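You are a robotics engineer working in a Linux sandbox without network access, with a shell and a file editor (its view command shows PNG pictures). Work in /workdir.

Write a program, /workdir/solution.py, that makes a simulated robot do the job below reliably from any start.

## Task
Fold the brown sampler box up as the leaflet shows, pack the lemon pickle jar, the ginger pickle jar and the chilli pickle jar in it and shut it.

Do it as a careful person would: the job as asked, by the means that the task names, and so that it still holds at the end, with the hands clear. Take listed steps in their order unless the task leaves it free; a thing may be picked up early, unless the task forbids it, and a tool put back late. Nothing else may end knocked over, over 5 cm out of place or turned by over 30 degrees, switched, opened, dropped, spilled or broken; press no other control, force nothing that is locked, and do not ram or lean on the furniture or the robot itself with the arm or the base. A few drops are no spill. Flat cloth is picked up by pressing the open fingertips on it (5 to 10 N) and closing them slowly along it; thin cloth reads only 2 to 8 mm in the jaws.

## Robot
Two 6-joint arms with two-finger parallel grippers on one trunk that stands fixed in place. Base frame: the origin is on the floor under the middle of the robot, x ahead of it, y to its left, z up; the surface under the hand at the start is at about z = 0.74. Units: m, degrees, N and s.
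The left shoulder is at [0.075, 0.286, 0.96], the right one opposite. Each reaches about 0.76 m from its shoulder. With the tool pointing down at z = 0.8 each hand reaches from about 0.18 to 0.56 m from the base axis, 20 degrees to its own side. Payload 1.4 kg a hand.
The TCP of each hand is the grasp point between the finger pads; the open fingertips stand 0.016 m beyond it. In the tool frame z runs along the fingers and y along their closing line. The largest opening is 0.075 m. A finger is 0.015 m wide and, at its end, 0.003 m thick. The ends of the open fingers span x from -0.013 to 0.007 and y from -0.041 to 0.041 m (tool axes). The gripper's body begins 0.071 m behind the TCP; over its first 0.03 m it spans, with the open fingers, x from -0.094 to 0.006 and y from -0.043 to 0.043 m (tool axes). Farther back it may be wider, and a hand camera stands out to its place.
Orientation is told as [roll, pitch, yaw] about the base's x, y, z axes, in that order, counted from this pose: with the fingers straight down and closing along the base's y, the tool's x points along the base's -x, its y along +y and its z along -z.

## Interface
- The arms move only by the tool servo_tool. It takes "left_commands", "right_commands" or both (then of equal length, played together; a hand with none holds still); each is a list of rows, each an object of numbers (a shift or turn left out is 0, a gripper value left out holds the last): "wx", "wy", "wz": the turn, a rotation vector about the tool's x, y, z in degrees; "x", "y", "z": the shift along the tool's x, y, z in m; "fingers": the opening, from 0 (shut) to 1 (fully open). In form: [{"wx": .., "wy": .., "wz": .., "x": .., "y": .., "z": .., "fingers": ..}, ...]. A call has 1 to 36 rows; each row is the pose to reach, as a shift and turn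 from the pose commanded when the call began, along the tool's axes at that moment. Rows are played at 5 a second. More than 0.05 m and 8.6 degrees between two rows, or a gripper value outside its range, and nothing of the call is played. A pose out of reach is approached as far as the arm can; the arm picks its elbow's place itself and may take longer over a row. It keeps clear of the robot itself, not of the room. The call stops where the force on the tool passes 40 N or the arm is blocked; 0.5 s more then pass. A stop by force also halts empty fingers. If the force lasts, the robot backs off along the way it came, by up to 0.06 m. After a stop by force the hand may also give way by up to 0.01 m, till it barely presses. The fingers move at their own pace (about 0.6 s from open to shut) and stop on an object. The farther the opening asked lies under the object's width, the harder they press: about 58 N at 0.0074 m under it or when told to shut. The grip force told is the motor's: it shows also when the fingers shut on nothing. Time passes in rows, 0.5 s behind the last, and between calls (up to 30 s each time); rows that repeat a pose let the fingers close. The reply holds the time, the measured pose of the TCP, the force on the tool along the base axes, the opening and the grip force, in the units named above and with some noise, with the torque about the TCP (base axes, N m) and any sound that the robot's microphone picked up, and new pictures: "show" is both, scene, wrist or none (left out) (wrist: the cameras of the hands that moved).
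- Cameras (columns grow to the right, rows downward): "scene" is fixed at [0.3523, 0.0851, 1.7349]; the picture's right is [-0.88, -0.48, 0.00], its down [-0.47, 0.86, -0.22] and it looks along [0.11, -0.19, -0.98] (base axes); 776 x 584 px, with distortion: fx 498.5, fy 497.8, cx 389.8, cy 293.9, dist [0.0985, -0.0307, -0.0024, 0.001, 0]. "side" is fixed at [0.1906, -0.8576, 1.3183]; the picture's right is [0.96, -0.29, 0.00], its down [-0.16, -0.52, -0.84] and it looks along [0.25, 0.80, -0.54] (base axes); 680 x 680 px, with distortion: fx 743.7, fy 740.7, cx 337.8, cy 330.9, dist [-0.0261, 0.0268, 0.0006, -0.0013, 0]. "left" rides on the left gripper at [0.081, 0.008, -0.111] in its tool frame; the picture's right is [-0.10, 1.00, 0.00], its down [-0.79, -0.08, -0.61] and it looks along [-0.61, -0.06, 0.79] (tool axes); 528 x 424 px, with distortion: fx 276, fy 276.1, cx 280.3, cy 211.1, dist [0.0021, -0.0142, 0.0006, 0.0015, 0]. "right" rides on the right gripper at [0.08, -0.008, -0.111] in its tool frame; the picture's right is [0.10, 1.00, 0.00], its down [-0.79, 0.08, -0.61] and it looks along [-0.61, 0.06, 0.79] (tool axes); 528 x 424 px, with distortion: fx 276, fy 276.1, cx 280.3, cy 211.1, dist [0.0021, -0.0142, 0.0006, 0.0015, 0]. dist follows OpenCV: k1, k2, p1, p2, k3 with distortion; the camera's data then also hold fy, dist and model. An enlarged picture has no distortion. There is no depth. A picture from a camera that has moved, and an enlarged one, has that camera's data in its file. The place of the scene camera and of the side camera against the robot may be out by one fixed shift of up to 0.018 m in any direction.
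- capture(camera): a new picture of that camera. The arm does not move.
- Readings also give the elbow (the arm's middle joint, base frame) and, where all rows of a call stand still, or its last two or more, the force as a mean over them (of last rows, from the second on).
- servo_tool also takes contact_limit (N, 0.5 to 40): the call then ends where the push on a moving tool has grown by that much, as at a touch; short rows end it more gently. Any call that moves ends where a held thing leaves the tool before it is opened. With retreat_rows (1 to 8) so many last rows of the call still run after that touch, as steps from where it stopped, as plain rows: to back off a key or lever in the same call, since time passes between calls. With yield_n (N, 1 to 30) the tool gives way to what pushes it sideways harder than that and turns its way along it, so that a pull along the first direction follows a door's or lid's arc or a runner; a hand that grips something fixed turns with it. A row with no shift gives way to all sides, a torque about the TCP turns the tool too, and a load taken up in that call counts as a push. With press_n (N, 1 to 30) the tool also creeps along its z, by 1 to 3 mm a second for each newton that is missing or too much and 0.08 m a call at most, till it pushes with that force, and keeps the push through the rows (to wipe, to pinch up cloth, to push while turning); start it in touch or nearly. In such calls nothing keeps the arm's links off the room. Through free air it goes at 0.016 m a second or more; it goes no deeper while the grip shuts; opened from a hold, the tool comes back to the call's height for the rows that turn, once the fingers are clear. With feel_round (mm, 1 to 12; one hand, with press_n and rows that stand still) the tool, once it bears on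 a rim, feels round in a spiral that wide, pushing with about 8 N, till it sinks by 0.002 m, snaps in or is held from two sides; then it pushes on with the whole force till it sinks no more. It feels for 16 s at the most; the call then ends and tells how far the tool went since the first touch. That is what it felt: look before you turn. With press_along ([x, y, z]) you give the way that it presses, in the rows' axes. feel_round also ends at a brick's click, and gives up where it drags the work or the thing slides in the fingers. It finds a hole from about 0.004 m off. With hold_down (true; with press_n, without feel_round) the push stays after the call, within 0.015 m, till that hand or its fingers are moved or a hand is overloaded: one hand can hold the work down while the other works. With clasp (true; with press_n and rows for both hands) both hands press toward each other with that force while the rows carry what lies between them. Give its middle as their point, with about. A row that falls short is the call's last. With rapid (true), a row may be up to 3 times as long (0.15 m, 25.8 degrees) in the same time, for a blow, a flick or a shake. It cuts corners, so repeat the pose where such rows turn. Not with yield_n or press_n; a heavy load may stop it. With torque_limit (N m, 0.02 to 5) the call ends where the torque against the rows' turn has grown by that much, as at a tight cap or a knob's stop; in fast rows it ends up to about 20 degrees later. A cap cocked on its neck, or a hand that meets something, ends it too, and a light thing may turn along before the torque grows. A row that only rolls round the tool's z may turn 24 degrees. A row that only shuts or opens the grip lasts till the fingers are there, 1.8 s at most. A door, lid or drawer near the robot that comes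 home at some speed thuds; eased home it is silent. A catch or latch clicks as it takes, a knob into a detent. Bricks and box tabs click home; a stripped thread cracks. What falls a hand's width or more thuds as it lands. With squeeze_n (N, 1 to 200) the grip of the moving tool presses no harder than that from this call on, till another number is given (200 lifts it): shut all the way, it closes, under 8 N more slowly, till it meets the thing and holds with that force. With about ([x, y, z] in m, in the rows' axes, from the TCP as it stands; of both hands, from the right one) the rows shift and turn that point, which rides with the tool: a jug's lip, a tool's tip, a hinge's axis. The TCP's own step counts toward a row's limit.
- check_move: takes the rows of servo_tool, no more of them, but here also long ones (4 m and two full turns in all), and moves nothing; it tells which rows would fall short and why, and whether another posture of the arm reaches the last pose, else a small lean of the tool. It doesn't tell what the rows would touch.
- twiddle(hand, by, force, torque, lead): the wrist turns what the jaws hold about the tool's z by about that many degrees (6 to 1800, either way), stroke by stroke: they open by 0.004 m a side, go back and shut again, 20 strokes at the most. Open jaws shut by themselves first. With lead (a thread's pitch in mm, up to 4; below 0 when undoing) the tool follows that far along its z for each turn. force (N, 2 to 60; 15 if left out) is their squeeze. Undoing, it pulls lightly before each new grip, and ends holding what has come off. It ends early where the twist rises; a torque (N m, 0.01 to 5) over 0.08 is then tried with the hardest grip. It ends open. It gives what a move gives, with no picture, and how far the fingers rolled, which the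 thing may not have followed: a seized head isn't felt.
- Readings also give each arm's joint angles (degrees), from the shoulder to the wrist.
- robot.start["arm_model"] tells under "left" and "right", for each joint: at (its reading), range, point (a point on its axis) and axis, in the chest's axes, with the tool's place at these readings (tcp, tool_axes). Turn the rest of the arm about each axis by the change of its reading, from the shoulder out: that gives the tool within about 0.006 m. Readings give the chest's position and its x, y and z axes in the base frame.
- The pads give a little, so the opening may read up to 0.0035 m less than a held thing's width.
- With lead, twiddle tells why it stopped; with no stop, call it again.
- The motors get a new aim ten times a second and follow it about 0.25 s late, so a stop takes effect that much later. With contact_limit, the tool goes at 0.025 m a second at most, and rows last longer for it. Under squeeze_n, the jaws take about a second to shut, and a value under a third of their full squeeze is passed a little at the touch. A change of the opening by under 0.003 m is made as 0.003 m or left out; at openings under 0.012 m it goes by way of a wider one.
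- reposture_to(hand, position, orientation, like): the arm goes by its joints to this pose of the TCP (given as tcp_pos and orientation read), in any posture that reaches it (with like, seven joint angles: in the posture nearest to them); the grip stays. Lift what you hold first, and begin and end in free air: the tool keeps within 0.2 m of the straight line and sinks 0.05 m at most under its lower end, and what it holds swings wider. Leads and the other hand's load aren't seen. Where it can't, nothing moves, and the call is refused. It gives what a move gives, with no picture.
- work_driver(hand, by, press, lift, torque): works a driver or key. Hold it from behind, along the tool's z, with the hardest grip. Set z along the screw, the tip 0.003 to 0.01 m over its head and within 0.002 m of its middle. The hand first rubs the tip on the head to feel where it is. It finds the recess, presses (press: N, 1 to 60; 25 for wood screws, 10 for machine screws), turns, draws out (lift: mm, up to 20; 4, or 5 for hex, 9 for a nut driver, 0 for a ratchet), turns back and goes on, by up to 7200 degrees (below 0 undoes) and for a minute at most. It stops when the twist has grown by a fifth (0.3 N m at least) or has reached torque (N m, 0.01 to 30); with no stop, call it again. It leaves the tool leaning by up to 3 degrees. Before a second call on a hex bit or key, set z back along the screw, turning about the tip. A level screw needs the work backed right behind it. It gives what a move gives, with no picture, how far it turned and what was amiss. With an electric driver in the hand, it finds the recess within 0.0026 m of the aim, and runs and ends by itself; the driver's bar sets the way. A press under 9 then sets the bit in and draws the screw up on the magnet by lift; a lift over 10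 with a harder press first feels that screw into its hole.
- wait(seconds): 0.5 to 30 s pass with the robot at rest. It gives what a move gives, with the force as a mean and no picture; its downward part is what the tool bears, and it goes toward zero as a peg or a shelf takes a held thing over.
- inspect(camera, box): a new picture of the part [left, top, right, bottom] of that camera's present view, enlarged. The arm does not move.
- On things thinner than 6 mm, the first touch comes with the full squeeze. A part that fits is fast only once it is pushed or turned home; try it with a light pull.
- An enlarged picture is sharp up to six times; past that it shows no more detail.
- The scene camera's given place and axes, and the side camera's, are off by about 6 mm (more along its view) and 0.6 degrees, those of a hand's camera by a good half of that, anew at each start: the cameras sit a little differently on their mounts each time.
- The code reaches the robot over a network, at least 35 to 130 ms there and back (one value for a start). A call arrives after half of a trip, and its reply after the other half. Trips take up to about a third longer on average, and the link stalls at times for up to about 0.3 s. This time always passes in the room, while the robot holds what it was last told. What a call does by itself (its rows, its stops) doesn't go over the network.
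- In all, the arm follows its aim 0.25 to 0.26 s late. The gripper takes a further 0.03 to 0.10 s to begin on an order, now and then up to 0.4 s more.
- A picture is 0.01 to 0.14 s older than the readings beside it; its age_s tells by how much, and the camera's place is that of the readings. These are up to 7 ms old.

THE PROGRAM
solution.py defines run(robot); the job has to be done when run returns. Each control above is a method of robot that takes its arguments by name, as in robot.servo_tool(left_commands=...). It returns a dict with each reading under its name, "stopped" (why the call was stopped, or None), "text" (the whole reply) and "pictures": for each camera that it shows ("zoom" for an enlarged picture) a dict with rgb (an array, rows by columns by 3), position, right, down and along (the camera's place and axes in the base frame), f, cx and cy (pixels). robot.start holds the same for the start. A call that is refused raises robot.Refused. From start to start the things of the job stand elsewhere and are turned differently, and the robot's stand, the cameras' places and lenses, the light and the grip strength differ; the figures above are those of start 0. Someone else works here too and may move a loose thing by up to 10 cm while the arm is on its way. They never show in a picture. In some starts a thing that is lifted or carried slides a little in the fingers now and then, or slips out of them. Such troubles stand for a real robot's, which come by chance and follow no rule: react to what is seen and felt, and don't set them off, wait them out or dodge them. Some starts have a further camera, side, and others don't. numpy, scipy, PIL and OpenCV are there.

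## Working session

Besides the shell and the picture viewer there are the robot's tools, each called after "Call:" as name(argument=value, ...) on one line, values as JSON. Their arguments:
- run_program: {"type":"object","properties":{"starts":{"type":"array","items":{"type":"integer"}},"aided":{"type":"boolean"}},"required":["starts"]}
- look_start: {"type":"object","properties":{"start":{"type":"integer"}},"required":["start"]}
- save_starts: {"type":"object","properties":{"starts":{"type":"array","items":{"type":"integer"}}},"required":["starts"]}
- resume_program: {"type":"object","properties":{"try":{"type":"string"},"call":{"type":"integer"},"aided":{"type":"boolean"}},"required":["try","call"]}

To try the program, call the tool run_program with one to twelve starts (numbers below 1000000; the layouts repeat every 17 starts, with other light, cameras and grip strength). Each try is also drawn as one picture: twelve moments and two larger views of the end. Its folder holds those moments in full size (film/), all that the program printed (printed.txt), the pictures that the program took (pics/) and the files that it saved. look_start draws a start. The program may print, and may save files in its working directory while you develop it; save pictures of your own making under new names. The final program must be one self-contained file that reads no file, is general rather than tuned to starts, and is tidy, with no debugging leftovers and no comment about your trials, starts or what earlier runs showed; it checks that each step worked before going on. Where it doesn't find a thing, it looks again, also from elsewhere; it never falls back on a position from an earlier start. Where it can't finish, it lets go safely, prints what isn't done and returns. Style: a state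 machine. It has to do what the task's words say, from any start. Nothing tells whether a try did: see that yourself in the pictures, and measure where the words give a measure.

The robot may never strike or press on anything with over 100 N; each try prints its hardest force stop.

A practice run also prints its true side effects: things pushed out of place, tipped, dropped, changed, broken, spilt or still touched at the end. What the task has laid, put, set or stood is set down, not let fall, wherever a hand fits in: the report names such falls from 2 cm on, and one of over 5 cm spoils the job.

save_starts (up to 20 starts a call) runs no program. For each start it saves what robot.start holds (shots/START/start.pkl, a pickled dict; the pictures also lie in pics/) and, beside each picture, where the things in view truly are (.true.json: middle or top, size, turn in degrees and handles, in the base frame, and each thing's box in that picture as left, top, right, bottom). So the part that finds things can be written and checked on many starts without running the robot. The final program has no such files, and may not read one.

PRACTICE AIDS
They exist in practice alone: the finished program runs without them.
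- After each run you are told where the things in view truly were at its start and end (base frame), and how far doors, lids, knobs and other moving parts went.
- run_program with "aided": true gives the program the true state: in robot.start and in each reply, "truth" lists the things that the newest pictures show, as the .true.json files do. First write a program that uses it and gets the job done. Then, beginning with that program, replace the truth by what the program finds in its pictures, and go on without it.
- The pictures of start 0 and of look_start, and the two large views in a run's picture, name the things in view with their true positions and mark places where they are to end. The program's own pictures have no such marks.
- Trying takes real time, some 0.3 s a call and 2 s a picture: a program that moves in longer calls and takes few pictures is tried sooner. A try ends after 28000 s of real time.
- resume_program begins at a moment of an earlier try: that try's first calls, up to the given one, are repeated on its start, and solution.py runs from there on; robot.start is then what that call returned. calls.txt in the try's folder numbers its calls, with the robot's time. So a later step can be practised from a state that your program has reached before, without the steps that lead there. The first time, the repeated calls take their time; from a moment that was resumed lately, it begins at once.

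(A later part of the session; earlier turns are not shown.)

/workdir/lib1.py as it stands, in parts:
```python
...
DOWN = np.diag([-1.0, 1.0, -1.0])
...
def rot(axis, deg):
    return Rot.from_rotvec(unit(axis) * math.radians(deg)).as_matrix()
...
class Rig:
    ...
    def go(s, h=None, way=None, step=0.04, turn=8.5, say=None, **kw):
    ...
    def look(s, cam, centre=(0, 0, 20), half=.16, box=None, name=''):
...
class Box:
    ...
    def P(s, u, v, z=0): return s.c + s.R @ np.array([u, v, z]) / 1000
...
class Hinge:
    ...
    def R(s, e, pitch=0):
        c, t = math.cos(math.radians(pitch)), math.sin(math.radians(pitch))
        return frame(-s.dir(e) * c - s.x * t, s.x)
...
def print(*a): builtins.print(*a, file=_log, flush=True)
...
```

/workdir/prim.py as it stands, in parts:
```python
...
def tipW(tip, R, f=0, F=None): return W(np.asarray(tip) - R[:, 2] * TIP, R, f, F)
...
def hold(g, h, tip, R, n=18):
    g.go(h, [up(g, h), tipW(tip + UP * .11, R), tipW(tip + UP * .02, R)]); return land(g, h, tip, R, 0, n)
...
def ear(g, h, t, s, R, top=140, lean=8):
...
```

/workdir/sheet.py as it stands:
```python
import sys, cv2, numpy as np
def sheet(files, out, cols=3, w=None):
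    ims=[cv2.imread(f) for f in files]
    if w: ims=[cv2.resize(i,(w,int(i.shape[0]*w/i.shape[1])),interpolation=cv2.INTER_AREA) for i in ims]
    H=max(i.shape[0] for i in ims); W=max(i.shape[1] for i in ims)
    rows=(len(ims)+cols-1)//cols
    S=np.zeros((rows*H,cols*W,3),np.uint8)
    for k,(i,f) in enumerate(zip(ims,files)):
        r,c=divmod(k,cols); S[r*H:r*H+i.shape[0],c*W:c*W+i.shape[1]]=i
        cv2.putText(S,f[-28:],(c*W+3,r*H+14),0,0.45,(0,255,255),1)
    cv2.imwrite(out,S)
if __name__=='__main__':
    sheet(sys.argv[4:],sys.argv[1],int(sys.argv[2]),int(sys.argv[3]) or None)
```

View /workdir/v/a.png

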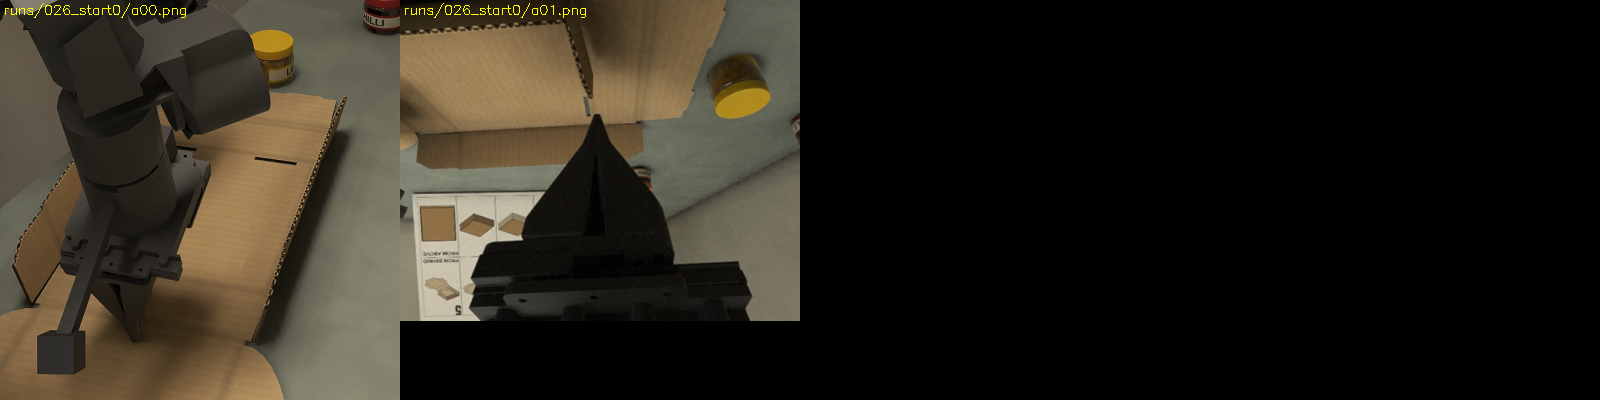

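```bash
cd /workdir && ls && cat lib1.py
```

```text
e1.py
e10.py
e2.py
e3.py
e4.py
e5.py
e6.py
e7.py
e8.py
e9.py
fit.py
geo.py
kin.py
lib0.py
lib1.py
pics
prim.py
runs
sheet.py
shots
show.sh
solution.py
start0
t1.py
tk.py
topview.py
v
import math, pickle
import numpy as np, cv2
from scipy.spatial.transform import Rotation as Rot
np.set_printoptions(precision=4, suppress=True, linewidth=160)
DOWN = np.diag([-1.0, 1.0, -1.0])
HANDS = ('left', 'right')
def unit(v):
    v = np.asarray(v, float); return v / np.linalg.norm(v)
def rot(axis, deg):
    return Rot.from_rotvec(unit(axis) * math.radians(deg)).as_matrix()
def rpy(r, p, y):
    return Rot.from_euler('xyz', [r, p, y], degrees=True).as_matrix() @ DOWN
def to_rpy(R):
    return Rot.from_matrix(R @ DOWN).as_euler('xyz', degrees=True)
def rvec(R):
    return np.degrees(Rot.from_matrix(R).as_rotvec())

class Kin:
    """Forward and inverse kinematics of one arm, from the robot's own arm model."""
    USED = [0, 1, 3, 4, 5, 6]
    def __init__(s, model, chest):
        s.q0 = np.radians(np.array(model['at'])[s.USED])
        s.lim = np.radians(np.array(model['range'])[s.USED])
        s.pt = np.array(model['point'])[s.USED] + chest
        s.ax = np.array([unit(model['axis'][i]) for i in s.USED])
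        s.tcp = np.array(model['tcp']) + chest
        U, _, V = np.linalg.svd(np.array(model['tool_axes']).T)
        s.R0 = U @ V
        s.K = [np.array([[0, -a[2], a[1]], [a[2], 0, -a[0]], [-a[1], a[0], 0]]) for a in s.ax]
    def fk(s, q):
        R = np.eye(3); t = np.zeros(3); pts = []; axs = []
        for i in range(6):
            pts.append(R @ s.pt[i] + t); axs.append(R @ s.ax[i])
            d = q[i] - s.q0[i]; K = s.K[i]
            Q = np.eye(3) + math.sin(d) * K + (1 - math.cos(d)) * (K @ K)
            t = t + R @ (s.pt[i] - Q @ s.pt[i]); R = R @ Q
        return R @ s.tcp + t, R @ s.R0, np.array(pts), np.array(axs)
    def jac(s, q):
        p, R, pts, axs = s.fk(q)
        return p, R, np.vstack([np.cross(axs, p - pts).T, axs.T])
    def ik(s, p, R, q=None):
        q = np.array(s.q0 if q is None else q, float)
        for _ in range(60):
            p1, R1, J = s.jac(q)
            e = np.r_[p - p1, 0.2 * Rot.from_matrix(R @ R1.T).as_rotvec()]
            if np.linalg.norm(e) < 1e-4: break
            J[3:] *= 0.2
            dq = np.linalg.solve(J.T @ J + 1e-4 * np.eye(6), J.T @ e)
            q += dq * min(1, 0.4 / np.abs(dq).max()); q[2] = max(q[2], 0.01)
        q = (q + math.pi) % (2 * math.pi) - math.pi
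        margin = np.degrees(np.minimum(q - s.lim[:, 0], s.lim[:, 1] - q))
        return q, (margin.min() if np.linalg.norm(e) < 1e-3 else -99)

STIFF = np.array([250, 400, 350, 11, 12, 10.0])
TIP = 0.016
class Short(Exception): pass
def W(p=None, R=None, f=None, F=None, at=None): return (p, R, f, F, at)
class Rig:
    def __init__(s, robot, start):
        import glob
        s.robot = robot; s.last = robot.start; s.rec = []; s.allow = False; s.k = 0
        s.shot = pickle.load(open('/workdir/shots/%d/start.pkl' % start, 'rb')); s.cams = s.shot['pictures']
        s.kin = {h: Kin(s.shot['arm_model'][h], np.array([0, 0, .96])) for h in HANDS}
        s.cmd = {h: s.meas(h) for h in HANDS}
        if s.last['time'] > .5:
            best = None
            for f in sorted(glob.glob('/workdir/runs/*_start%d/rec.pkl' % start)):
                for cmd, l in pickle.load(open(f, 'rb')):
                    d = abs(l['time'] - s.last['time']) * .005 + sum(np.linalg.norm(np.array(l[h + '_tcp_pos']) - s.last[h + '_tcp_pos']) for h in HANDS)
                    if best is None or d <= best[0]: best = (d, cmd, f)
            s.cmd = dict(best[1]); print('resumed', round(best[0], 4), best[2])
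        s.see(robot.capture(camera='scene')['truth'])
    def see(s, truth):
        s.truth = truth
        if any(t['name'] == 'brown sampler box' for t in truth): s.B = Box(truth)
        s.ang = {t['name'][18:]: t['now'] for t in truth if 'now' in t}
    def meas(s, h): return np.array(s.last[h + '_tcp_pos']), rpy(*s.last[h + '_orientation'])
    def q(s, h): return np.radians(np.array(s.last[h + '_joint angles'])[Kin.USED])
    def force(s, h): return np.array(s.last[h + '_ft_force'])
    def torque(s, h): return np.array(s.last[h + '_torque'])
    def width(s, h): return s.last[h + '_width']
    def grip(s, h): return s.last[h + '_grip_force']
    def loaded(s, h, p, R, F, at):
        k = s.kin[h]; q, _ = k.ik(p, R, s.q(h)); p0, R0, J = k.jac(q)
        at = p + R[:, 2] * TIP if at is None else at
        p1, R1 = k.fk(q + J.T @ np.r_[F, np.cross(at - p, F)] / STIFF)[:2]
        return p + p1 - p0, R1 @ R0.T @ R
    def dense(s, h, way, step, turn):
        p0, R0 = s.cmd[h]; out = []
        for p1, R1, f, F, at in way:
            p1 = p0 if p1 is None else np.asarray(p1, float); R1 = R0 if R1 is None else R1
            if F is not None: p1, R1 = s.loaded(h, p1, R1, np.asarray(F, float), at)
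            rv = Rot.from_matrix(R0.T @ R1).as_rotvec()
            n = max(1, math.ceil(np.linalg.norm(p1 - p0) / step - 1e-6), math.ceil(math.degrees(np.linalg.norm(rv)) / turn - 1e-6))
            for k in range(1, n + 1):
                out.append((p0 + (p1 - p0) * k / n, R0 @ Rot.from_rotvec(rv * k / n).as_matrix(), f))
            p0, R0 = p1, R1
        return out
    def go(s, h=None, way=None, step=0.04, turn=8.5, say=None, **kw):
        if h: kw[h] = way
        ways = {h: s.dense(h, kw.pop(h), step, turn) for h in HANDS if h in kw}
        n = max(len(w) for w in ways.values())
        for h in ways: ways[h] += [ways[h][-1]] * (n - len(ways[h]))
        for a in range(0, n, 36):
            args = dict(kw)
            for h, w in ways.items():
                p0, R0 = s.cmd[h]; rows = []
                for p, R, f in w[a:a + 36]:
                    row = dict(zip(('x', 'y', 'z', 'wx', 'wy', 'wz'), map(float, [*(R0.T @ (p - p0)), *rvec(R0.T @ R)])))
                    if f is not None: row['fingers'] = float(min(1, max(0, f / .075)))
                    rows.append(row)
                args[h + '_commands'] = rows
            s.last = s.robot.servo_tool(**args)
            odd = [l for l in s.last['text'].split('\n') if not l.startswith(('left_', 'right_', 'chest', 'time', 'left joints', 'right joints', 'stops so far'))]
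            bad = s.last['stopped'] or 'out of reach' in s.last['text']
            for h, w in ways.items():
                s.cmd[h] = s.meas(h) if bad else w[a:a + 36][-1][:2]
            s.rec.append((dict(s.cmd), {k: v for k, v in s.last.items() if k != 'pictures'})); pickle.dump(s.rec, open('rec.pkl', 'wb'))
            if odd: print('   !', odd)
            if bad and not s.allow:
                for h in ways: s.tell(h, say or '')
                raise Short()
            if bad: break
        if say is not None:
            for h in ways: s.tell(h, say)
        return s.last
    def tell(s, h, say=''):
        p, R = s.meas(h); B = s.B; r = lambda x, n=0: ' '.join(('%%.%df' % n) % v for v in x)
        print('%-7s t%.1f %s tip(%s) z(%s) F(%s) T(%s) w%.1f g%.0f' % (say, s.last['time'], h[0], r(B.L(p + R[:, 2] * TIP)), r(B.R.T @ R[:, 2], 2), r(B.R.T @ s.force(h)), r(B.R.T @ s.torque(h), 1), s.width(h) * 1000, s.grip(h)))
    def look(s, cam, centre=(0, 0, 20), half=.16, box=None, name=''):
        if cam in HANDS: box = box or (70, 50, 490, 386)
        else:
            c = s.cams[cam]; X = s.B.P(*centre); uv = project(c, X); r = half * c['f'] / ((X - c['position']) @ c['along'])
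            H, Wd = c['rgb'].shape[:2]; rx = r * Wd / H
            box = [max(0, uv[0] - rx), max(0, uv[1] - r), min(Wd, uv[0] + rx), min(H, uv[1] + r)]
        out = s.robot.inspect(camera=cam, box=[int(b) for b in box]); p = out['pictures']['zoom']; s.see(out['truth'])
        cv2.imwrite('a%02d.png' % s.k, p['rgb'][:, :, ::-1]); print('  >>', s.k, name, angles(out['truth'])); s.k += 1
        return p
    def squeeze(s, h, n, tries=5):
        for i in range(tries):
            w0 = s.width(h); s.go(h, [W(f=0)], squeeze_n=n)
            if s.grip(h) > .75 * n and abs(s.width(h) - w0) < .002 or s.width(h) < .001: break
        s.tell(h, 'squeeze')
class Box:
    def __init__(s, truth):
        T = {t['name']: t for t in truth}; b = T['brown sampler box']
        s.c = np.array([*b['centre'][:2], 0.74]); s.R = rot([0, 0, 1], b['yaw'] - 90)
    def P(s, u, v, z=0): return s.c + s.R @ np.array([u, v, z]) / 1000
    def D(s, u, v, z=0): return s.R @ unit([u, v, z])
    def L(s, p): return s.R.T @ (p - s.c) * 1000
def frame(z, x):
    z = unit(z); x = unit(np.asarray(x, float) - z * (z @ x)); return np.stack([x, np.cross(z, x), z], 1)
UP = np.array([0, 0, 1.0])
class Hinge:
    """O on the crease, o outward, n inside normal, cam = side of the camera along the crease."""
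    def __init__(s, O, o, n, cam): s.O, s.o, s.n, s.x = O, o, n, cam
    def dir(s, e): return s.o * math.cos(math.radians(e)) + s.n * math.sin(math.radians(e))
    def R(s, e, pitch=0):
        c, t = math.cos(math.radians(pitch)), math.sin(math.radians(pitch))
        return frame(-s.dir(e) * c - s.x * t, s.x)
    def pt(s, a, b=0): return s.O + (s.o * a + s.n * b) / 1000
    def inner(s, tip, e, w, f=None, F=None, pitch=0, at=None):
        R = s.R(e, pitch); mid = tip + s.dir(e - 90) * w / 2000
        return W(mid - R[:, 2] * TIP, R, (w if f is None else f) / 1000, F, mid if at == 'mid' else tip)
    def arc(s, e, f, r=22, pitch=0, F=None, side=0):
        R = s.R(e, pitch); return W(s.O + s.dir(e) * r / 1000 + s.dir(e + 90) * side / 1000 - R[:, 2] * TIP, R, f / 1000, F)
def steps(a, b, d=8): return list(np.linspace(a, b, int(math.ceil(abs(b - a) / d)) + 1))[1:]
def project(p, X):
    d = X - p['position']; z = d @ p['along']; x = d @ p['right'] / z; y = d @ p['down'] / z
    if 'dist' in p:
        k1, k2, p1, p2, k3 = p['dist']; r = x * x + y * y; f = 1 + k1 * r + k2 * r * r + k3 * r ** 3
        x, y = x * f + 2 * p1 * x * y + p2 * (r + 2 * x * x), y * f + p1 * (r + 2 * y * y) + 2 * p2 * x * y
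    return np.stack([p['f'] * x + p['cx'], p.get('fy', p['f']) * y + p['cy']], -1)

def angles(truth):
    out = {t['name'][18:].replace('left ', 'L').replace('right ', 'R').replace('front ear','fe').replace('back ear','be').replace('lid wing','wing'): t['now'] for t in truth if 'now' in t}
    b = [t for t in truth if t['name'] == 'brown sampler box']
    return str({k: v for k, v in sorted(out.items()) if abs(v) > .6}) + (' box %s %s tilt %s' % (b[0]['centre'], b[0]['yaw'], b[0]['tilt']) if b else '')
import builtins
_log = open('log.txt', 'w')
def print(*a): builtins.print(*a, file=_log, flush=True)
def run(robot):
    try: main(robot)
    except Short: print('MOVE FELL SHORT')
```

```bash
cd /workdir && cat prim.py && cat e10.py && cat show.sh && ls runs
```

```text
def tips(g, h, H):
    p, R = g.meas(h); y = R[:, 1] * np.sign(R[:, 1] @ H.o); m = p + R[:, 2] * TIP
    return m - y * g.width(h) / 2, m + y * g.width(h) / 2
def claw(g, h, H, L, top=145, P=28, S=24, stages=5, e=87.0, look=False):
    """H.O on the card's mid plane at the crease, L = flap width"""
    w = min(75, L + 24); a0 = L + 10 - w
    g.go(h, [H.inner(H.pt(a0, 25), e, w), H.inner(H.pt(a0, 6), e, w)])
    def press(a, e, w, n=P): return H.inner(H.pt(a, 0), e, w, F=-H.n * n, at='mid')
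    g.go(h, [H.inner(H.pt(a0, 1), e, w), press(a0, e, w, 10), press(a0, e, w, 20)], say='press')
    axis = np.cross(H.o, H.n)
    for i in range(6):
        F = g.force(h) @ H.n; cp = (g.torque(h) @ axis) / max(F, 5) * 1000
        print('   cp', round(cp), round(F), e)
        if -w * .25 < cp < w * .2: break
        e += 1.0 if cp > 0 else -1.0
        g.go(h, [press(a0, e, w, 20)])
    e -= 1
    g.go(h, [press(-12, e, L + 12, P * .8), press(-5, e, L + 4, P)], say='close')
    g.squeeze(h, S)
    for stage in range(stages):
        tip = tips(g, h, H)[0]; w = g.width(h) * 1000
        if w < 8: break
        g.go(h, [H.inner(tip, x, w, 0, F=-H.n * P) for x in [e + 2] + steps(e + 2, top, 6) + [top] * 3], say='lift')
        if look: g.look(h)
        if g.width(h) * 1000 < w - 10: return False
        e = 89; back = tip - H.o * .007
        g.go(h, [H.inner(tip, top, L + 8, F=-H.n * P * .5)] * 2 + [H.inner(tip + H.n * .005, top, L + 10)] + [H.inner(back + H.n * .007, x, L + 16) for x in steps(top, e)], say='back')
        if look: g.look(h)
        g.go(h, [H.inner(back, e, L + 14, F=-H.n * P * .5), H.inner(back, e, w + 5, F=-H.n * P)]); g.squeeze(h, S)
        if look: g.look(h)
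    return g.width(h) < .008
def bend(g, h, H, e, top, back, hold, pitch=0, r=15):
    g.go(h, [H.arc(e, 14, r=2), H.arc(e, 14, r=r, pitch=pitch), H.arc(e, 0, r=r, pitch=pitch), H.arc(e, 0, r=r, pitch=pitch)], squeeze_n=200, say='pinch')
    g.go(h, [H.arc(x, 0, r=r, pitch=pitch) for x in steps(e, top)], say='bend')
    if hold: g.robot.wait(seconds=hold)
    g.look(h, name='bent')
    g.go(h, [H.arc(x, 0, r=r, pitch=pitch) for x in steps(top, back)] + [H.arc(back, 30, r=r + 5, pitch=pitch), H.arc(back, 30, r=75, pitch=pitch)], say='back'); g.look(h, name='free')
def finger_cloud():
    pts = []
    for t in np.arange(0, 72, 2.0):
        y = 2.5 + .19 * t if t < 25 else 7.3 + .47 * (t - 25)
        for x, k in ((5, 1), (-7, 1), (-7 - t / 2, .7), (-7 - t, .4)): pts += [(x, y * k, -t), (x, -y * k, -t)]
    return np.array(pts) / 1000
FINGER = finger_cloud()
def pushing(H, e, R, r, s, span, L, M, f=0):
    """finger behind the flap at angle e; contact about r mm from the crease, tip s mm along H.x; flap reaches span along H.x"""
    d, m = H.dir(e), H.dir(e + 90); P = FINGER @ R.T
    pd, pm, pa = P @ d * 1000, P @ m * 1000, P @ H.x * 1000 + s
    rt = r
    for _ in range(3):
        ok = (pa > span[0]) & (pa < span[1]) & (pd + rt < L); ok[:2] = True
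        top = pm[ok].max(); wt = np.exp((pm[ok] - top) / 3); wt /= wt.sum(); rt = r - wt @ pd[ok]
    tip = H.O + (d * rt + H.x * s - m * (top + 1.5)) / 1000
    return W(tip - R[:, 2] * TIP, R, f, m * M / r * 1000 if M else None, tip + wt @ P[ok])
def tipW(tip, R, f=0, F=None): return W(np.asarray(tip) - R[:, 2] * TIP, R, f, F)
def up(g, h, z=.86):
    p, R = g.cmd[h]; return W([p[0], p[1], max(p[2], z)], R)
def land(g, h, tip, R, f=0, n=18):
    g.go(h, [tipW(tip + UP * z / 1000, R, f) for z in (16, 12, 9, 6, 3, 0, -2)])
    for i in range(3):
        if g.force(h)[2] > 8 or g.meas(h)[0][2] - g.cmd[h][0][2] > .003: break
        g.go(h, [W(g.cmd[h][0] - UP * .002), W(g.cmd[h][0] - UP * .004)])
    p, Rm = g.meas(h); tip = np.r_[tip[:2], (p + Rm[:, 2] * TIP)[2]]
    g.go(h, [tipW(tip, R, f, F=-UP * n)], say='land'); return tip
def hold(g, h, tip, R, n=18):
    g.go(h, [up(g, h), tipW(tip + UP * .11, R), tipW(tip + UP * .02, R)]); return land(g, h, tip, R, 0, n)
def margin(g, h, way): return round(min(g.kin[h].ik(w[0], w[1], g.q(h))[1] for w in way))
def ear(g, h, t, s, R, top=140, lean=8):
    B = g.B; ax = B.D(0, s * math.sin(math.radians(lean)), math.cos(math.radians(lean)))
    H = Hinge(B.P(t * 83.2, s * 81.5, 1.5), B.D(t, 0), np.cross(B.D(1, 0), ax) * s, ax)
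    way = [pushing(H, e, R, 38, 28, (0, 48), 57, 0.1 * min(1, max(0, e) / 90)) for e in [-22] + steps(-22, top, 9)]
    print('ear margin', margin(g, h, way))
    g.go(h, [up(g, h), W(way[0][0] + UP * .07, R, 0), way[0]], say='by ear')
    g.go(h, way + [way[-1]] * 5, say='ear'); g.look('side', name='ear bent')
    back = [pushing(H, e, R, 38, 28, (0, 48), 57, 0) for e in steps(top, 70, 15)]
    g.go(h, back + [W(back[-1][0] + UP * .06, R)], say='off')
def main(robot):
    g=Rig(robot,0); B=g.B
    RR=B.R@rot([0,1,0],-20)@DOWN
    hold(g,'right',B.P(-150,0,1),RR)
    RL=B.R@rot([0,0,1],-90)@rot([0,1,0],-25)@DOWN
    g.go('left',[tipW(B.P(110,100,130),RL)])
    ear(g,'left',1,1,RL,lean=13); g.look('left')
    ear(g,'left',1,-1,RL,lean=13); g.look('left')
    hold(g,'left',B.P(150,0,1),RL)
    RR=B.R@rot([0,1,0],-5)@DOWN
    g.go('right',[tipW(B.P(-150,0,20),None if 0 else B.R@rot([0,1,0],-20)@DOWN),tipW(B.P(-150,0,90),RR)])
    ear(g,'right',-1,-1,RR,lean=13); g.look('right')
    ear(g,'right',-1,1,RR,lean=13); g.look('right')
#!/bin/bash
# show.sh prefix cols width
cd /workdir; d=${4:-$(ls -d runs/* | tail -1)}; rm -f v/a.png; ls $d/${1:-a}*.png >/dev/null 2>&1 && python3 sheet.py v/a.png ${2:-4} ${3:-480} $d/${1:-a}*.png; cat $d/log.txt
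002_start10
003_start10
004_start0
005_start0
006_start0
007_start0
008_start0
009_start0
010_start0
011_start0
012_start10
013_start10
014_start10
015_start0
016_start0
017_start0
018_start0
019_start0
020_start0
021_start0
022_start0
023_start0
024_start0
025_start0
026_start0
```

```bash
cd /workdir && ./show.sh a 3 560; cat runs/026_start0/calls.txt | tail -30; ls runs/026_start0; cat shots/0/pics/*scene*.true.json | head -c 5000
```

```text
resumed 0.0003 /workdir/runs/024_start0/rec.pkl
land    t223.7 r tip(-154 3 3) z(0.32 0.01 -0.95) F(-2 1 25) T(0.0 0.1 -0.1) w0.0 g44
ear margin 49
by ear  t227.4 l tip(115 119 22) z(-0.00 -0.42 -0.91) F(0 -0 2) T(0.1 0.0 -0.0) w0.0 g44
ear     t233.0 l tip(61 64 34) z(-0.00 -0.39 -0.92) F(1 -2 -0) T(-0.0 -0.0 -0.0) w0.0 g44
  >> 0 ear bent {'Lbe': -2.4, 'Lwing': 1.3, 'Rbe': -1.2, 'Rfe': 155.2, 'Rside': 74.8} box [0.354, -0.13, 0.741] 149.0 tilt 0
off     t235.2 l tip(104 62 93) z(0.00 -0.42 -0.91) F(-1 -0 -2) T(-0.1 0.0 0.0) w0.0 g45
  >> 1  {'Lbe': -2.4, 'Lwing': 1.3, 'Rbe': -1.2, 'Rfe': 82.2, 'Rside': 73.1} box [0.354, -0.13, 0.742] 149.0 tilt 0
ear margin -99
   ! ["left hand out of reach, approached as far as the arm can: row 6 (row 6: the arm can't take that pose from this posture; short by 0.019 m and 0.0 degrees)"]
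by ear  t237.3 l tip(112 -100 87) z(0.01 -0.40 -0.92) F(-0 -3 -2) T(0.1 -0.0 -0.0) w0.0 g44
MOVE FELL SHORT
84 156.8 s servo_tool
85 158.1 s servo_tool
86 158.9 s servo_tool
87 159.8 s servo_tool
88 160.8 s servo_tool
89 166.5 s servo_tool
90 169.9 s servo_tool
91 170.1 s inspect
92 173.2 s servo_tool
93 173.3 s inspect
94 174.9 s servo_tool
95 179.6 s servo_tool
96 180.4 s servo_tool
97 180.6 s inspect
98 182.8 s servo_tool
99 184.9 s servo_tool
100 215.6 s wait
101 215.7 s inspect
102 218.2 s servo_tool
103 218.3 s capture
104 220.8 s servo_tool
105 222.8 s servo_tool
106 223.7 s servo_tool
107 225.7 s servo_tool
108 227.4 s servo_tool
109 233.0 s servo_tool
110 233.1 s inspect
111 235.2 s servo_tool
112 235.3 s inspect
113 237.3 s servo_tool
a00.png
a01.png
calls.txt
film
film.png
log.txt
pics
printed.txt
rec.pkl
solution.py
{"time_s": 0.0, "things": [{"name": "brown sampler box", "centre": [0.341, -0.12, 0.741], "size": [0.163, 0.173, 0.003], "yaw": 148.0, "tilt": 0, "foot_top_z": [0.74, 0.743], "box": [385, 271, 502, 368]}, {"name": "lemon pickle jar", "centre": [0.472, 0.058, 0.76], "size": [0.044, 0.044, 0.04], "yaw": 74.0, "tilt": 0, "foot_top_z": [0.74, 0.78], "box": [328, 355, 353, 380]}, {"name": "brown sampler box inside", "top": [0.34, -0.122, 0.743], "size": [0.136, 0.136], "yaw": 148.0}, {"name": "ginger pickle jar", "centre": [0.641, -0.131, 0.76], "size": [0.044, 0.044, 0.04], "yaw": -167.0, "tilt": 0, "foot_top_z": [0.74, 0.78], "box": [302, 233, 327, 259]}, {"name": "chilli pickle jar", "centre": [0.616, 0.123, 0.76], "size": [0.044, 0.044, 0.04], "yaw": -70.0, "tilt": 0, "foot_top_z": [0.74, 0.78], "box": [245, 350, 273, 375]}, {"name": "brown sampler box back wall", "centre": [0.282, -0.215, 0.741], "moves": "turns", "axis": [-0.85, 0.53, 0.0], "pivot":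 [0.295, -0.194, 0.741], "now": -0.0, "shut_open": [90.0, 0.0], "box": [466, 257, 523, 336]}, {"name": "brown sampler box left back ear", "centre": [0.372, -0.27, 0.741], "handles": [[0.353, -0.283, 0.741]], "moves": "turns", "axis": [-0.85, 0.53, 0.0], "pivot": [0.387, -0.247, 0.741], "now": 0.0, "shut_open": [90.0, 0.0], "box": [449, 248, 472, 262]}, {"name": "brown sampler box left side", "centre": [0.431, -0.176, 0.741], "moves": "turns", "axis": [-0.53, -0.85, 0.0], "pivot": [0.41, -0.163, 0.741], "now": 0.0, "shut_open": [90.0, 0.0], "box": [375, 258, 452, 307]}, {"name": "brown sampler box lid", "centre": [0.226, -0.305, 0.741], "moves": "turns", "axis": [-0.85, 0.53, 0.0], "pivot": [0.269, -0.235, 0.741], "now": 0.0, "shut_open": [90.0, 0.0], "box": [481, 219, 579, 322]}, {"name": "brown sampler box right back ear", "centre": [0.192, -0.158, 0.741], "handles": [[0.185, -0.178, 0.741]], "moves": "turns", "axis": [-0.85, 0.53, 0.0], "pivot": [0.206, -0.135, 0.741], "now": 0.0, "shut_open": [90.0, 0.0], "box": [501, 325, 535, 357]}, {"name": "brown sampler box left lid wing", "centre": [0.306, -0.358, 0.741], "handles": [[0.312, -0.375, 0.741]], "moves": "turns", "axis": [-0.53, -0.85, 0.0], "pivot": [0.291, -0.346, 0.741], "now": 0.0, "shut_open": [90.0, 0.0], "box": [482, 211, 545, 256]}, {"name": "brown sampler box right front ear", "centre": [0.31, 0.031, 0.741], "handles": [[0.326, 0.048, 0.741]], "moves": "turns", "axis": [0.85, -0.53, 0.0], "pivot": [0.294, 0.007, 0.741], "now": -0.0, "shut_open": [90.0, 0.0]}, {"name": "brown sampler box right side", "centre": [0.25, -0.064, 0.741], "moves": "turns", "axis": [0.53, 0.85, 0.0], "pivot": [0.271, -0.077, 0.741], "now": 0.0, "shut_open": [90.0, 0.0], "box": [445, 336, 514, 386]}, {"name": "brown sampler box front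 wall", "centre": [0.399, -0.026, 0.741], "moves": "turns", "axis": [0.85, -0.53, 0.0], "pivot": [0.386, -0.047, 0.741], "now": -0.0, "shut_open": [90.0, 0.0], "box": [363, 308, 406, 363]}, {"name": "brown sampler box left front ear", "centre": [0.49, -0.081, 0.741], "handles": [[0.494, -0.056, 0.741]], "moves": "turns", "axis": [0.85, -0.53, 0.0], "pivot": [0.475, -0.106, 0.741], "now": -0.0, "shut_open": [90.0, 0.0], "box": [352, 288, 386, 320]}, {"name": "brown sampler box right lid wing", "centre": [0.143, -0.257, 0.741], "handles": [[0.125, -0.259, 0.741]], "moves": "turns", "axis": [0.53, 0.85, 0.0], "pivot": [0.16, -0.264, 0.741], "now": 0.0, "shut_open": [90.0, 0.0], "box": [525, 299, 563, 327]}]}
```

View /workdir/start0/pics/000_scene.png

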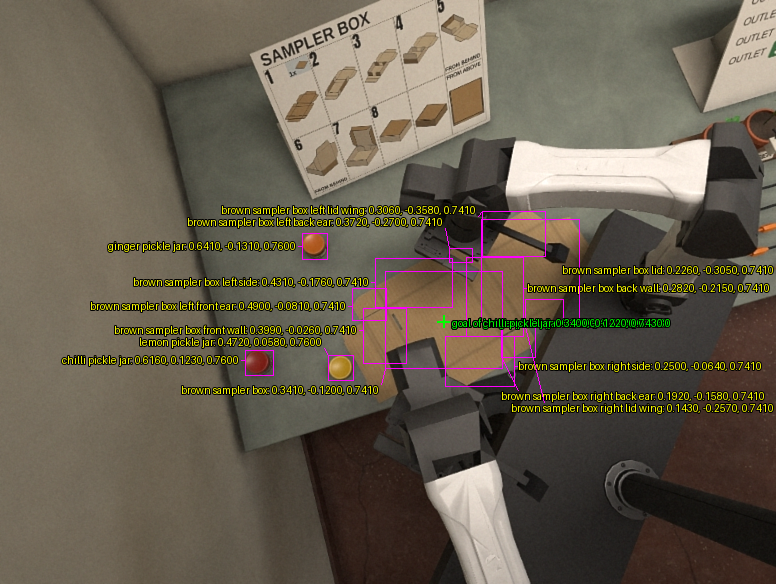

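View /workdir/start0/pics/000_side.png

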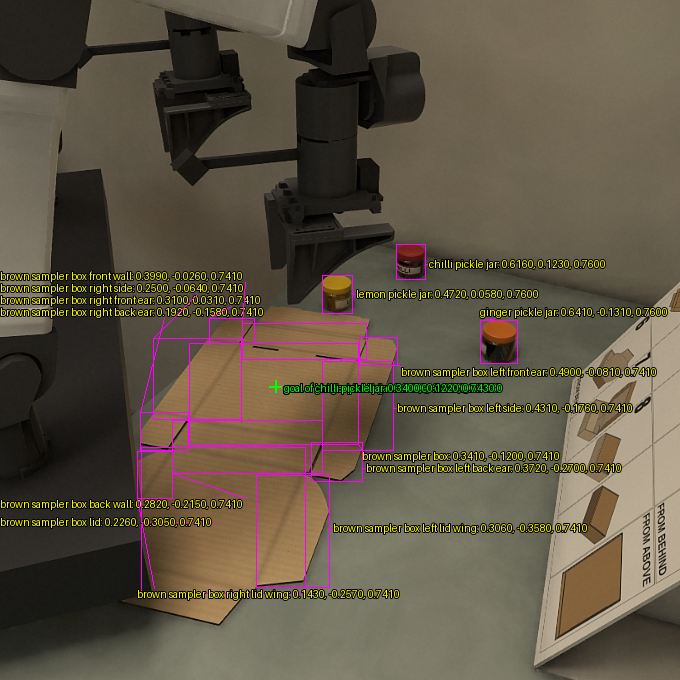

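View /workdir/v/a.png

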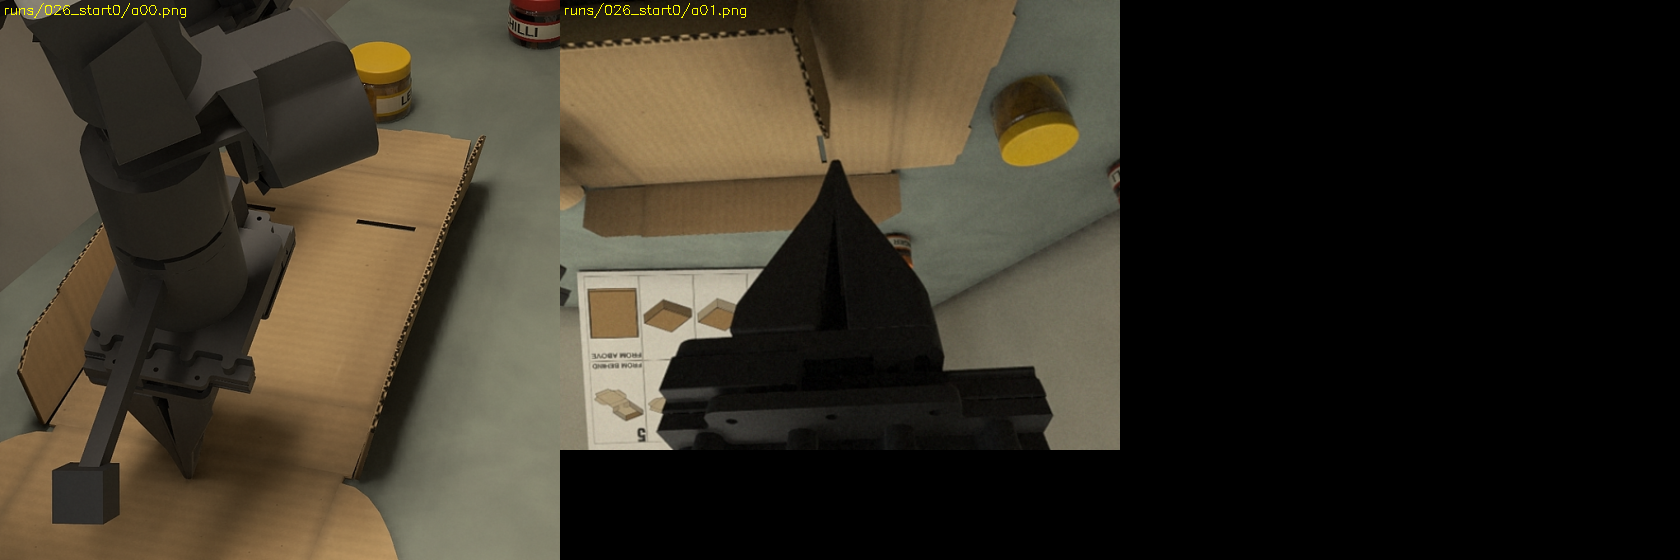

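```bash
cd /workdir && ls v | head -80; cat geo.py | head -60; cat e9.py; python3 - <<'E'
import json,glob,math
for s in range(17):
    f=glob.glob('shots/%d/pics/*scene*.true.json'%s)[0]
    T={t['name']:t for t in json.load(open(f))['things']}
    for f in glob.glob('shots/%d/pics/*.true.json'%s):
        for t in json.load(open(f))['things']: T.setdefault(t['name'],t)
    b=T['brown sampler box']; a=math.radians(b['yaw']-90)
    out=[]
    for n in ('lemon','ginger','chilli'):
        j=T.get(n+' pickle jar')
        if j is None: out.append(None); continue
        dx,dy=j['centre'][0]-b['centre'][0],j['centre'][1]-b['centre'][1]
        out.append('(%.2f,%.2f|u%d v%d)'%(j['centre'][0],j['centre'][1],1000*(dx*math.cos(a)+dy*math.sin(a)),1000*(-dx*math.sin(a)+dy*math.cos(a))))
    print(s,b['centre'][:2],b['yaw']-90,*out, len(glob.glob('shots/%d/pics/*side*.png'%s)))
E
```

```text
a.png
b.png
c.png
import json,pickle,numpy as np,collections
acc=collections.defaultdict(list)
for i in range(17):
    T={}
    for c in ['scene','side','left','right']:
        for t in json.load(open(f'shots/{i}/pics/000_{c}.true.json'))['things']: T[t['name']]=t
    b=T['brown sampler box']; c=np.array(b['centre'][:2])
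    P={n[18:]:t for n,t in T.items() if 'pivot' in t}
    d=np.array(P['front wall']['centre'][:2])-np.array(P['lid']['centre'][:2]) if 'lid' in P and 'front wall' in P else None
    a=np.radians(b['yaw']-90) if d is None else np.arctan2(d[1],d[0])
    R=np.array([[np.cos(a),np.sin(a)],[-np.sin(a),np.cos(a)]])
    for n,t in P.items():
        for k in ('centre','pivot'): acc[n,k].append(R@(np.array(t[k][:2])-c))
        if 'handles' in t: acc[n,'h'].append(R@(np.array(t['handles'][0][:2])-c))
    s=pickle.load(open(f'shots/{i}/start.pkl','rb'))
    print(i,round(np.degrees(a),1),c,'L',round(np.hypot(*(c-[.06,.3])),3),'R',round(np.hypot(*(c-[.06,-.3])),3),s['left_tcp_pos'],s['right_tcp_pos'],s['left_orientation'], [ (k,p['rgb'].shape[:2],p['f']) for k,p in s['pictures'].items()], s['pictures']['side']['position'])
for k in sorted(acc): print(k,len(acc[k]),np.round(np.mean(acc[k],0)*1000,1))
def main(robot):
    g=Rig(robot,0); B=g.B; h='right'
    H=Hinge(B.P(0,-81.5,1.5),B.D(0,-1),UP,B.D(-1,0))
    g.go(h,[H.arc(95,40,r=80)])
    H=Hinge(B.P(10,81.5,1.5),B.D(0,1),UP,B.D(-1,0))
    g.go(h,[H.inner(H.pt(-15,80),87,70)])
    if claw(g,h,H,49.5,look=True): bend(g,h,H,88,138,90,30,pitch=10)
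0 [0.341, -0.12] 58.0 (0.47,0.06|u220 v-16) (0.64,-0.13|u149 v-260) (0.62,0.12|u351 v-104) 1
1 [0.375, -0.111] 41.0 (0.38,0.13|u162 v172) (0.57,0.03|u242 v-22) (0.47,0.09|u205 v91) 1
2 [0.342, -0.08] 68.0 (0.55,0.02|u167 v-152) (0.54,0.15|u288 v-99) (0.60,-0.06|u119 v-231) 1
3 [0.433, -0.123] 70.0 (0.72,0.00|u215 v-230) (0.61,0.08|u251 v-102) (0.59,0.18|u338 v-47) 1
4 [0.335, -0.209] 55.0 (0.62,0.10|u419 v-57) (0.46,0.04|u282 v40) (0.55,-0.01|u284 v-62) 1
5 [0.308, -0.092] 46.0 (0.47,0.19|u320 v78) (0.61,0.07|u323 v-106) (0.71,0.01|u348 v-216) 1
6 [0.31, -0.193] 51.0 (0.67,-0.01|u369 v-161) (0.49,0.09|u337 v37) (0.54,-0.09|u222 v-112) 1
7 [0.395, -0.064] 16.0 (0.62,-0.01|u230 v-5) (0.47,0.16|u128 v195) (0.56,0.11|u206 v123) 1
8 [0.323, -0.123] 52.0 (0.52,0.08|u286 v-30) (0.63,0.02|u304 v-152) (0.66,-0.08|u235 v-237) 1
9 [0.344, -0.137] 71.0 (0.50,0.15|u326 v-56) (0.61,-0.01|u207 v-207) (0.57,0.21|u399 v-104) 1
10 [0.443, 0.019] 50.0 (0.64,0.21|u273 v-26) (0.68,0.13|u234 v-111) (0.75,-0.00|u178 v-247) 1
11 [0.409, -0.085] 50.0 (0.55,0.08|u219 v-2) (0.50,0.16|u242 v85) (0.63,0.18|u349 v0) 1
12 [0.327, -0.128] 35.0 (0.69,0.04|u391 v-65) (0.53,0.03|u254 v13) (0.49,0.12|u279 v109) 1
13 [0.503, -0.16] 65.0 (0.58,0.06|u228 v19) (0.44,0.18|u277 v199) (0.69,-0.00|u219 v-100) 1
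14 [0.38, -0.14] 30.0 (0.68,0.05|u354 v19) (0.64,-0.03|u282 v-33) (0.52,0.06|u221 v107) 1
15 [0.335, -0.186] 51.0 (0.42,0.05|u238 v80) (0.60,-0.05|u274 v-118) (0.48,0.12|u324 v81) 1
16 [0.338, -0.038] 52.0 (0.45,0.16|u224 v29) (0.55,0.14|u273 v-55) (0.66,0.14|u342 v-142) 1
```

```bash
cd /workdir && cat > e11.py <<'E'
def main(robot):
    g=Rig(robot,0); B=g.B
    RL=B.R@rot([0,0,1],-100)@rot([0,1,0],-38)@DOWN
    ear(g,'left',1,-1,RL,lean=13); g.look('left')
    RL=B.R@rot([0,0,1],-90)@rot([0,1,0],-20)@DOWN
    hold(g,'left',B.P(120,10,1),RL)
    RR=B.R@rot([0,1,0],-5)@DOWN
    g.go('right',[tipW(B.P(-150,0,20),B.R@rot([0,1,0],-20)@DOWN),tipW(B.P(-150,0,90),RR)])
    ear(g,'right',-1,-1,RR,lean=13); g.look('right')
    ear(g,'right',-1,1,RR,lean=13); g.look('right')
    hold(g,'right',B.P(-115,0,1),B.R@rot([0,1,0],-15)@DOWN)
    g.go('left',[tipW(B.P(120,10,20),RL),tipW(B.P(120,10,90),RL)])
    g.look('side',half=.22); g.look('scene',half=.22)
E
cat lib1.py prim.py e11.py > solution.py
```

```text
(no output)
```

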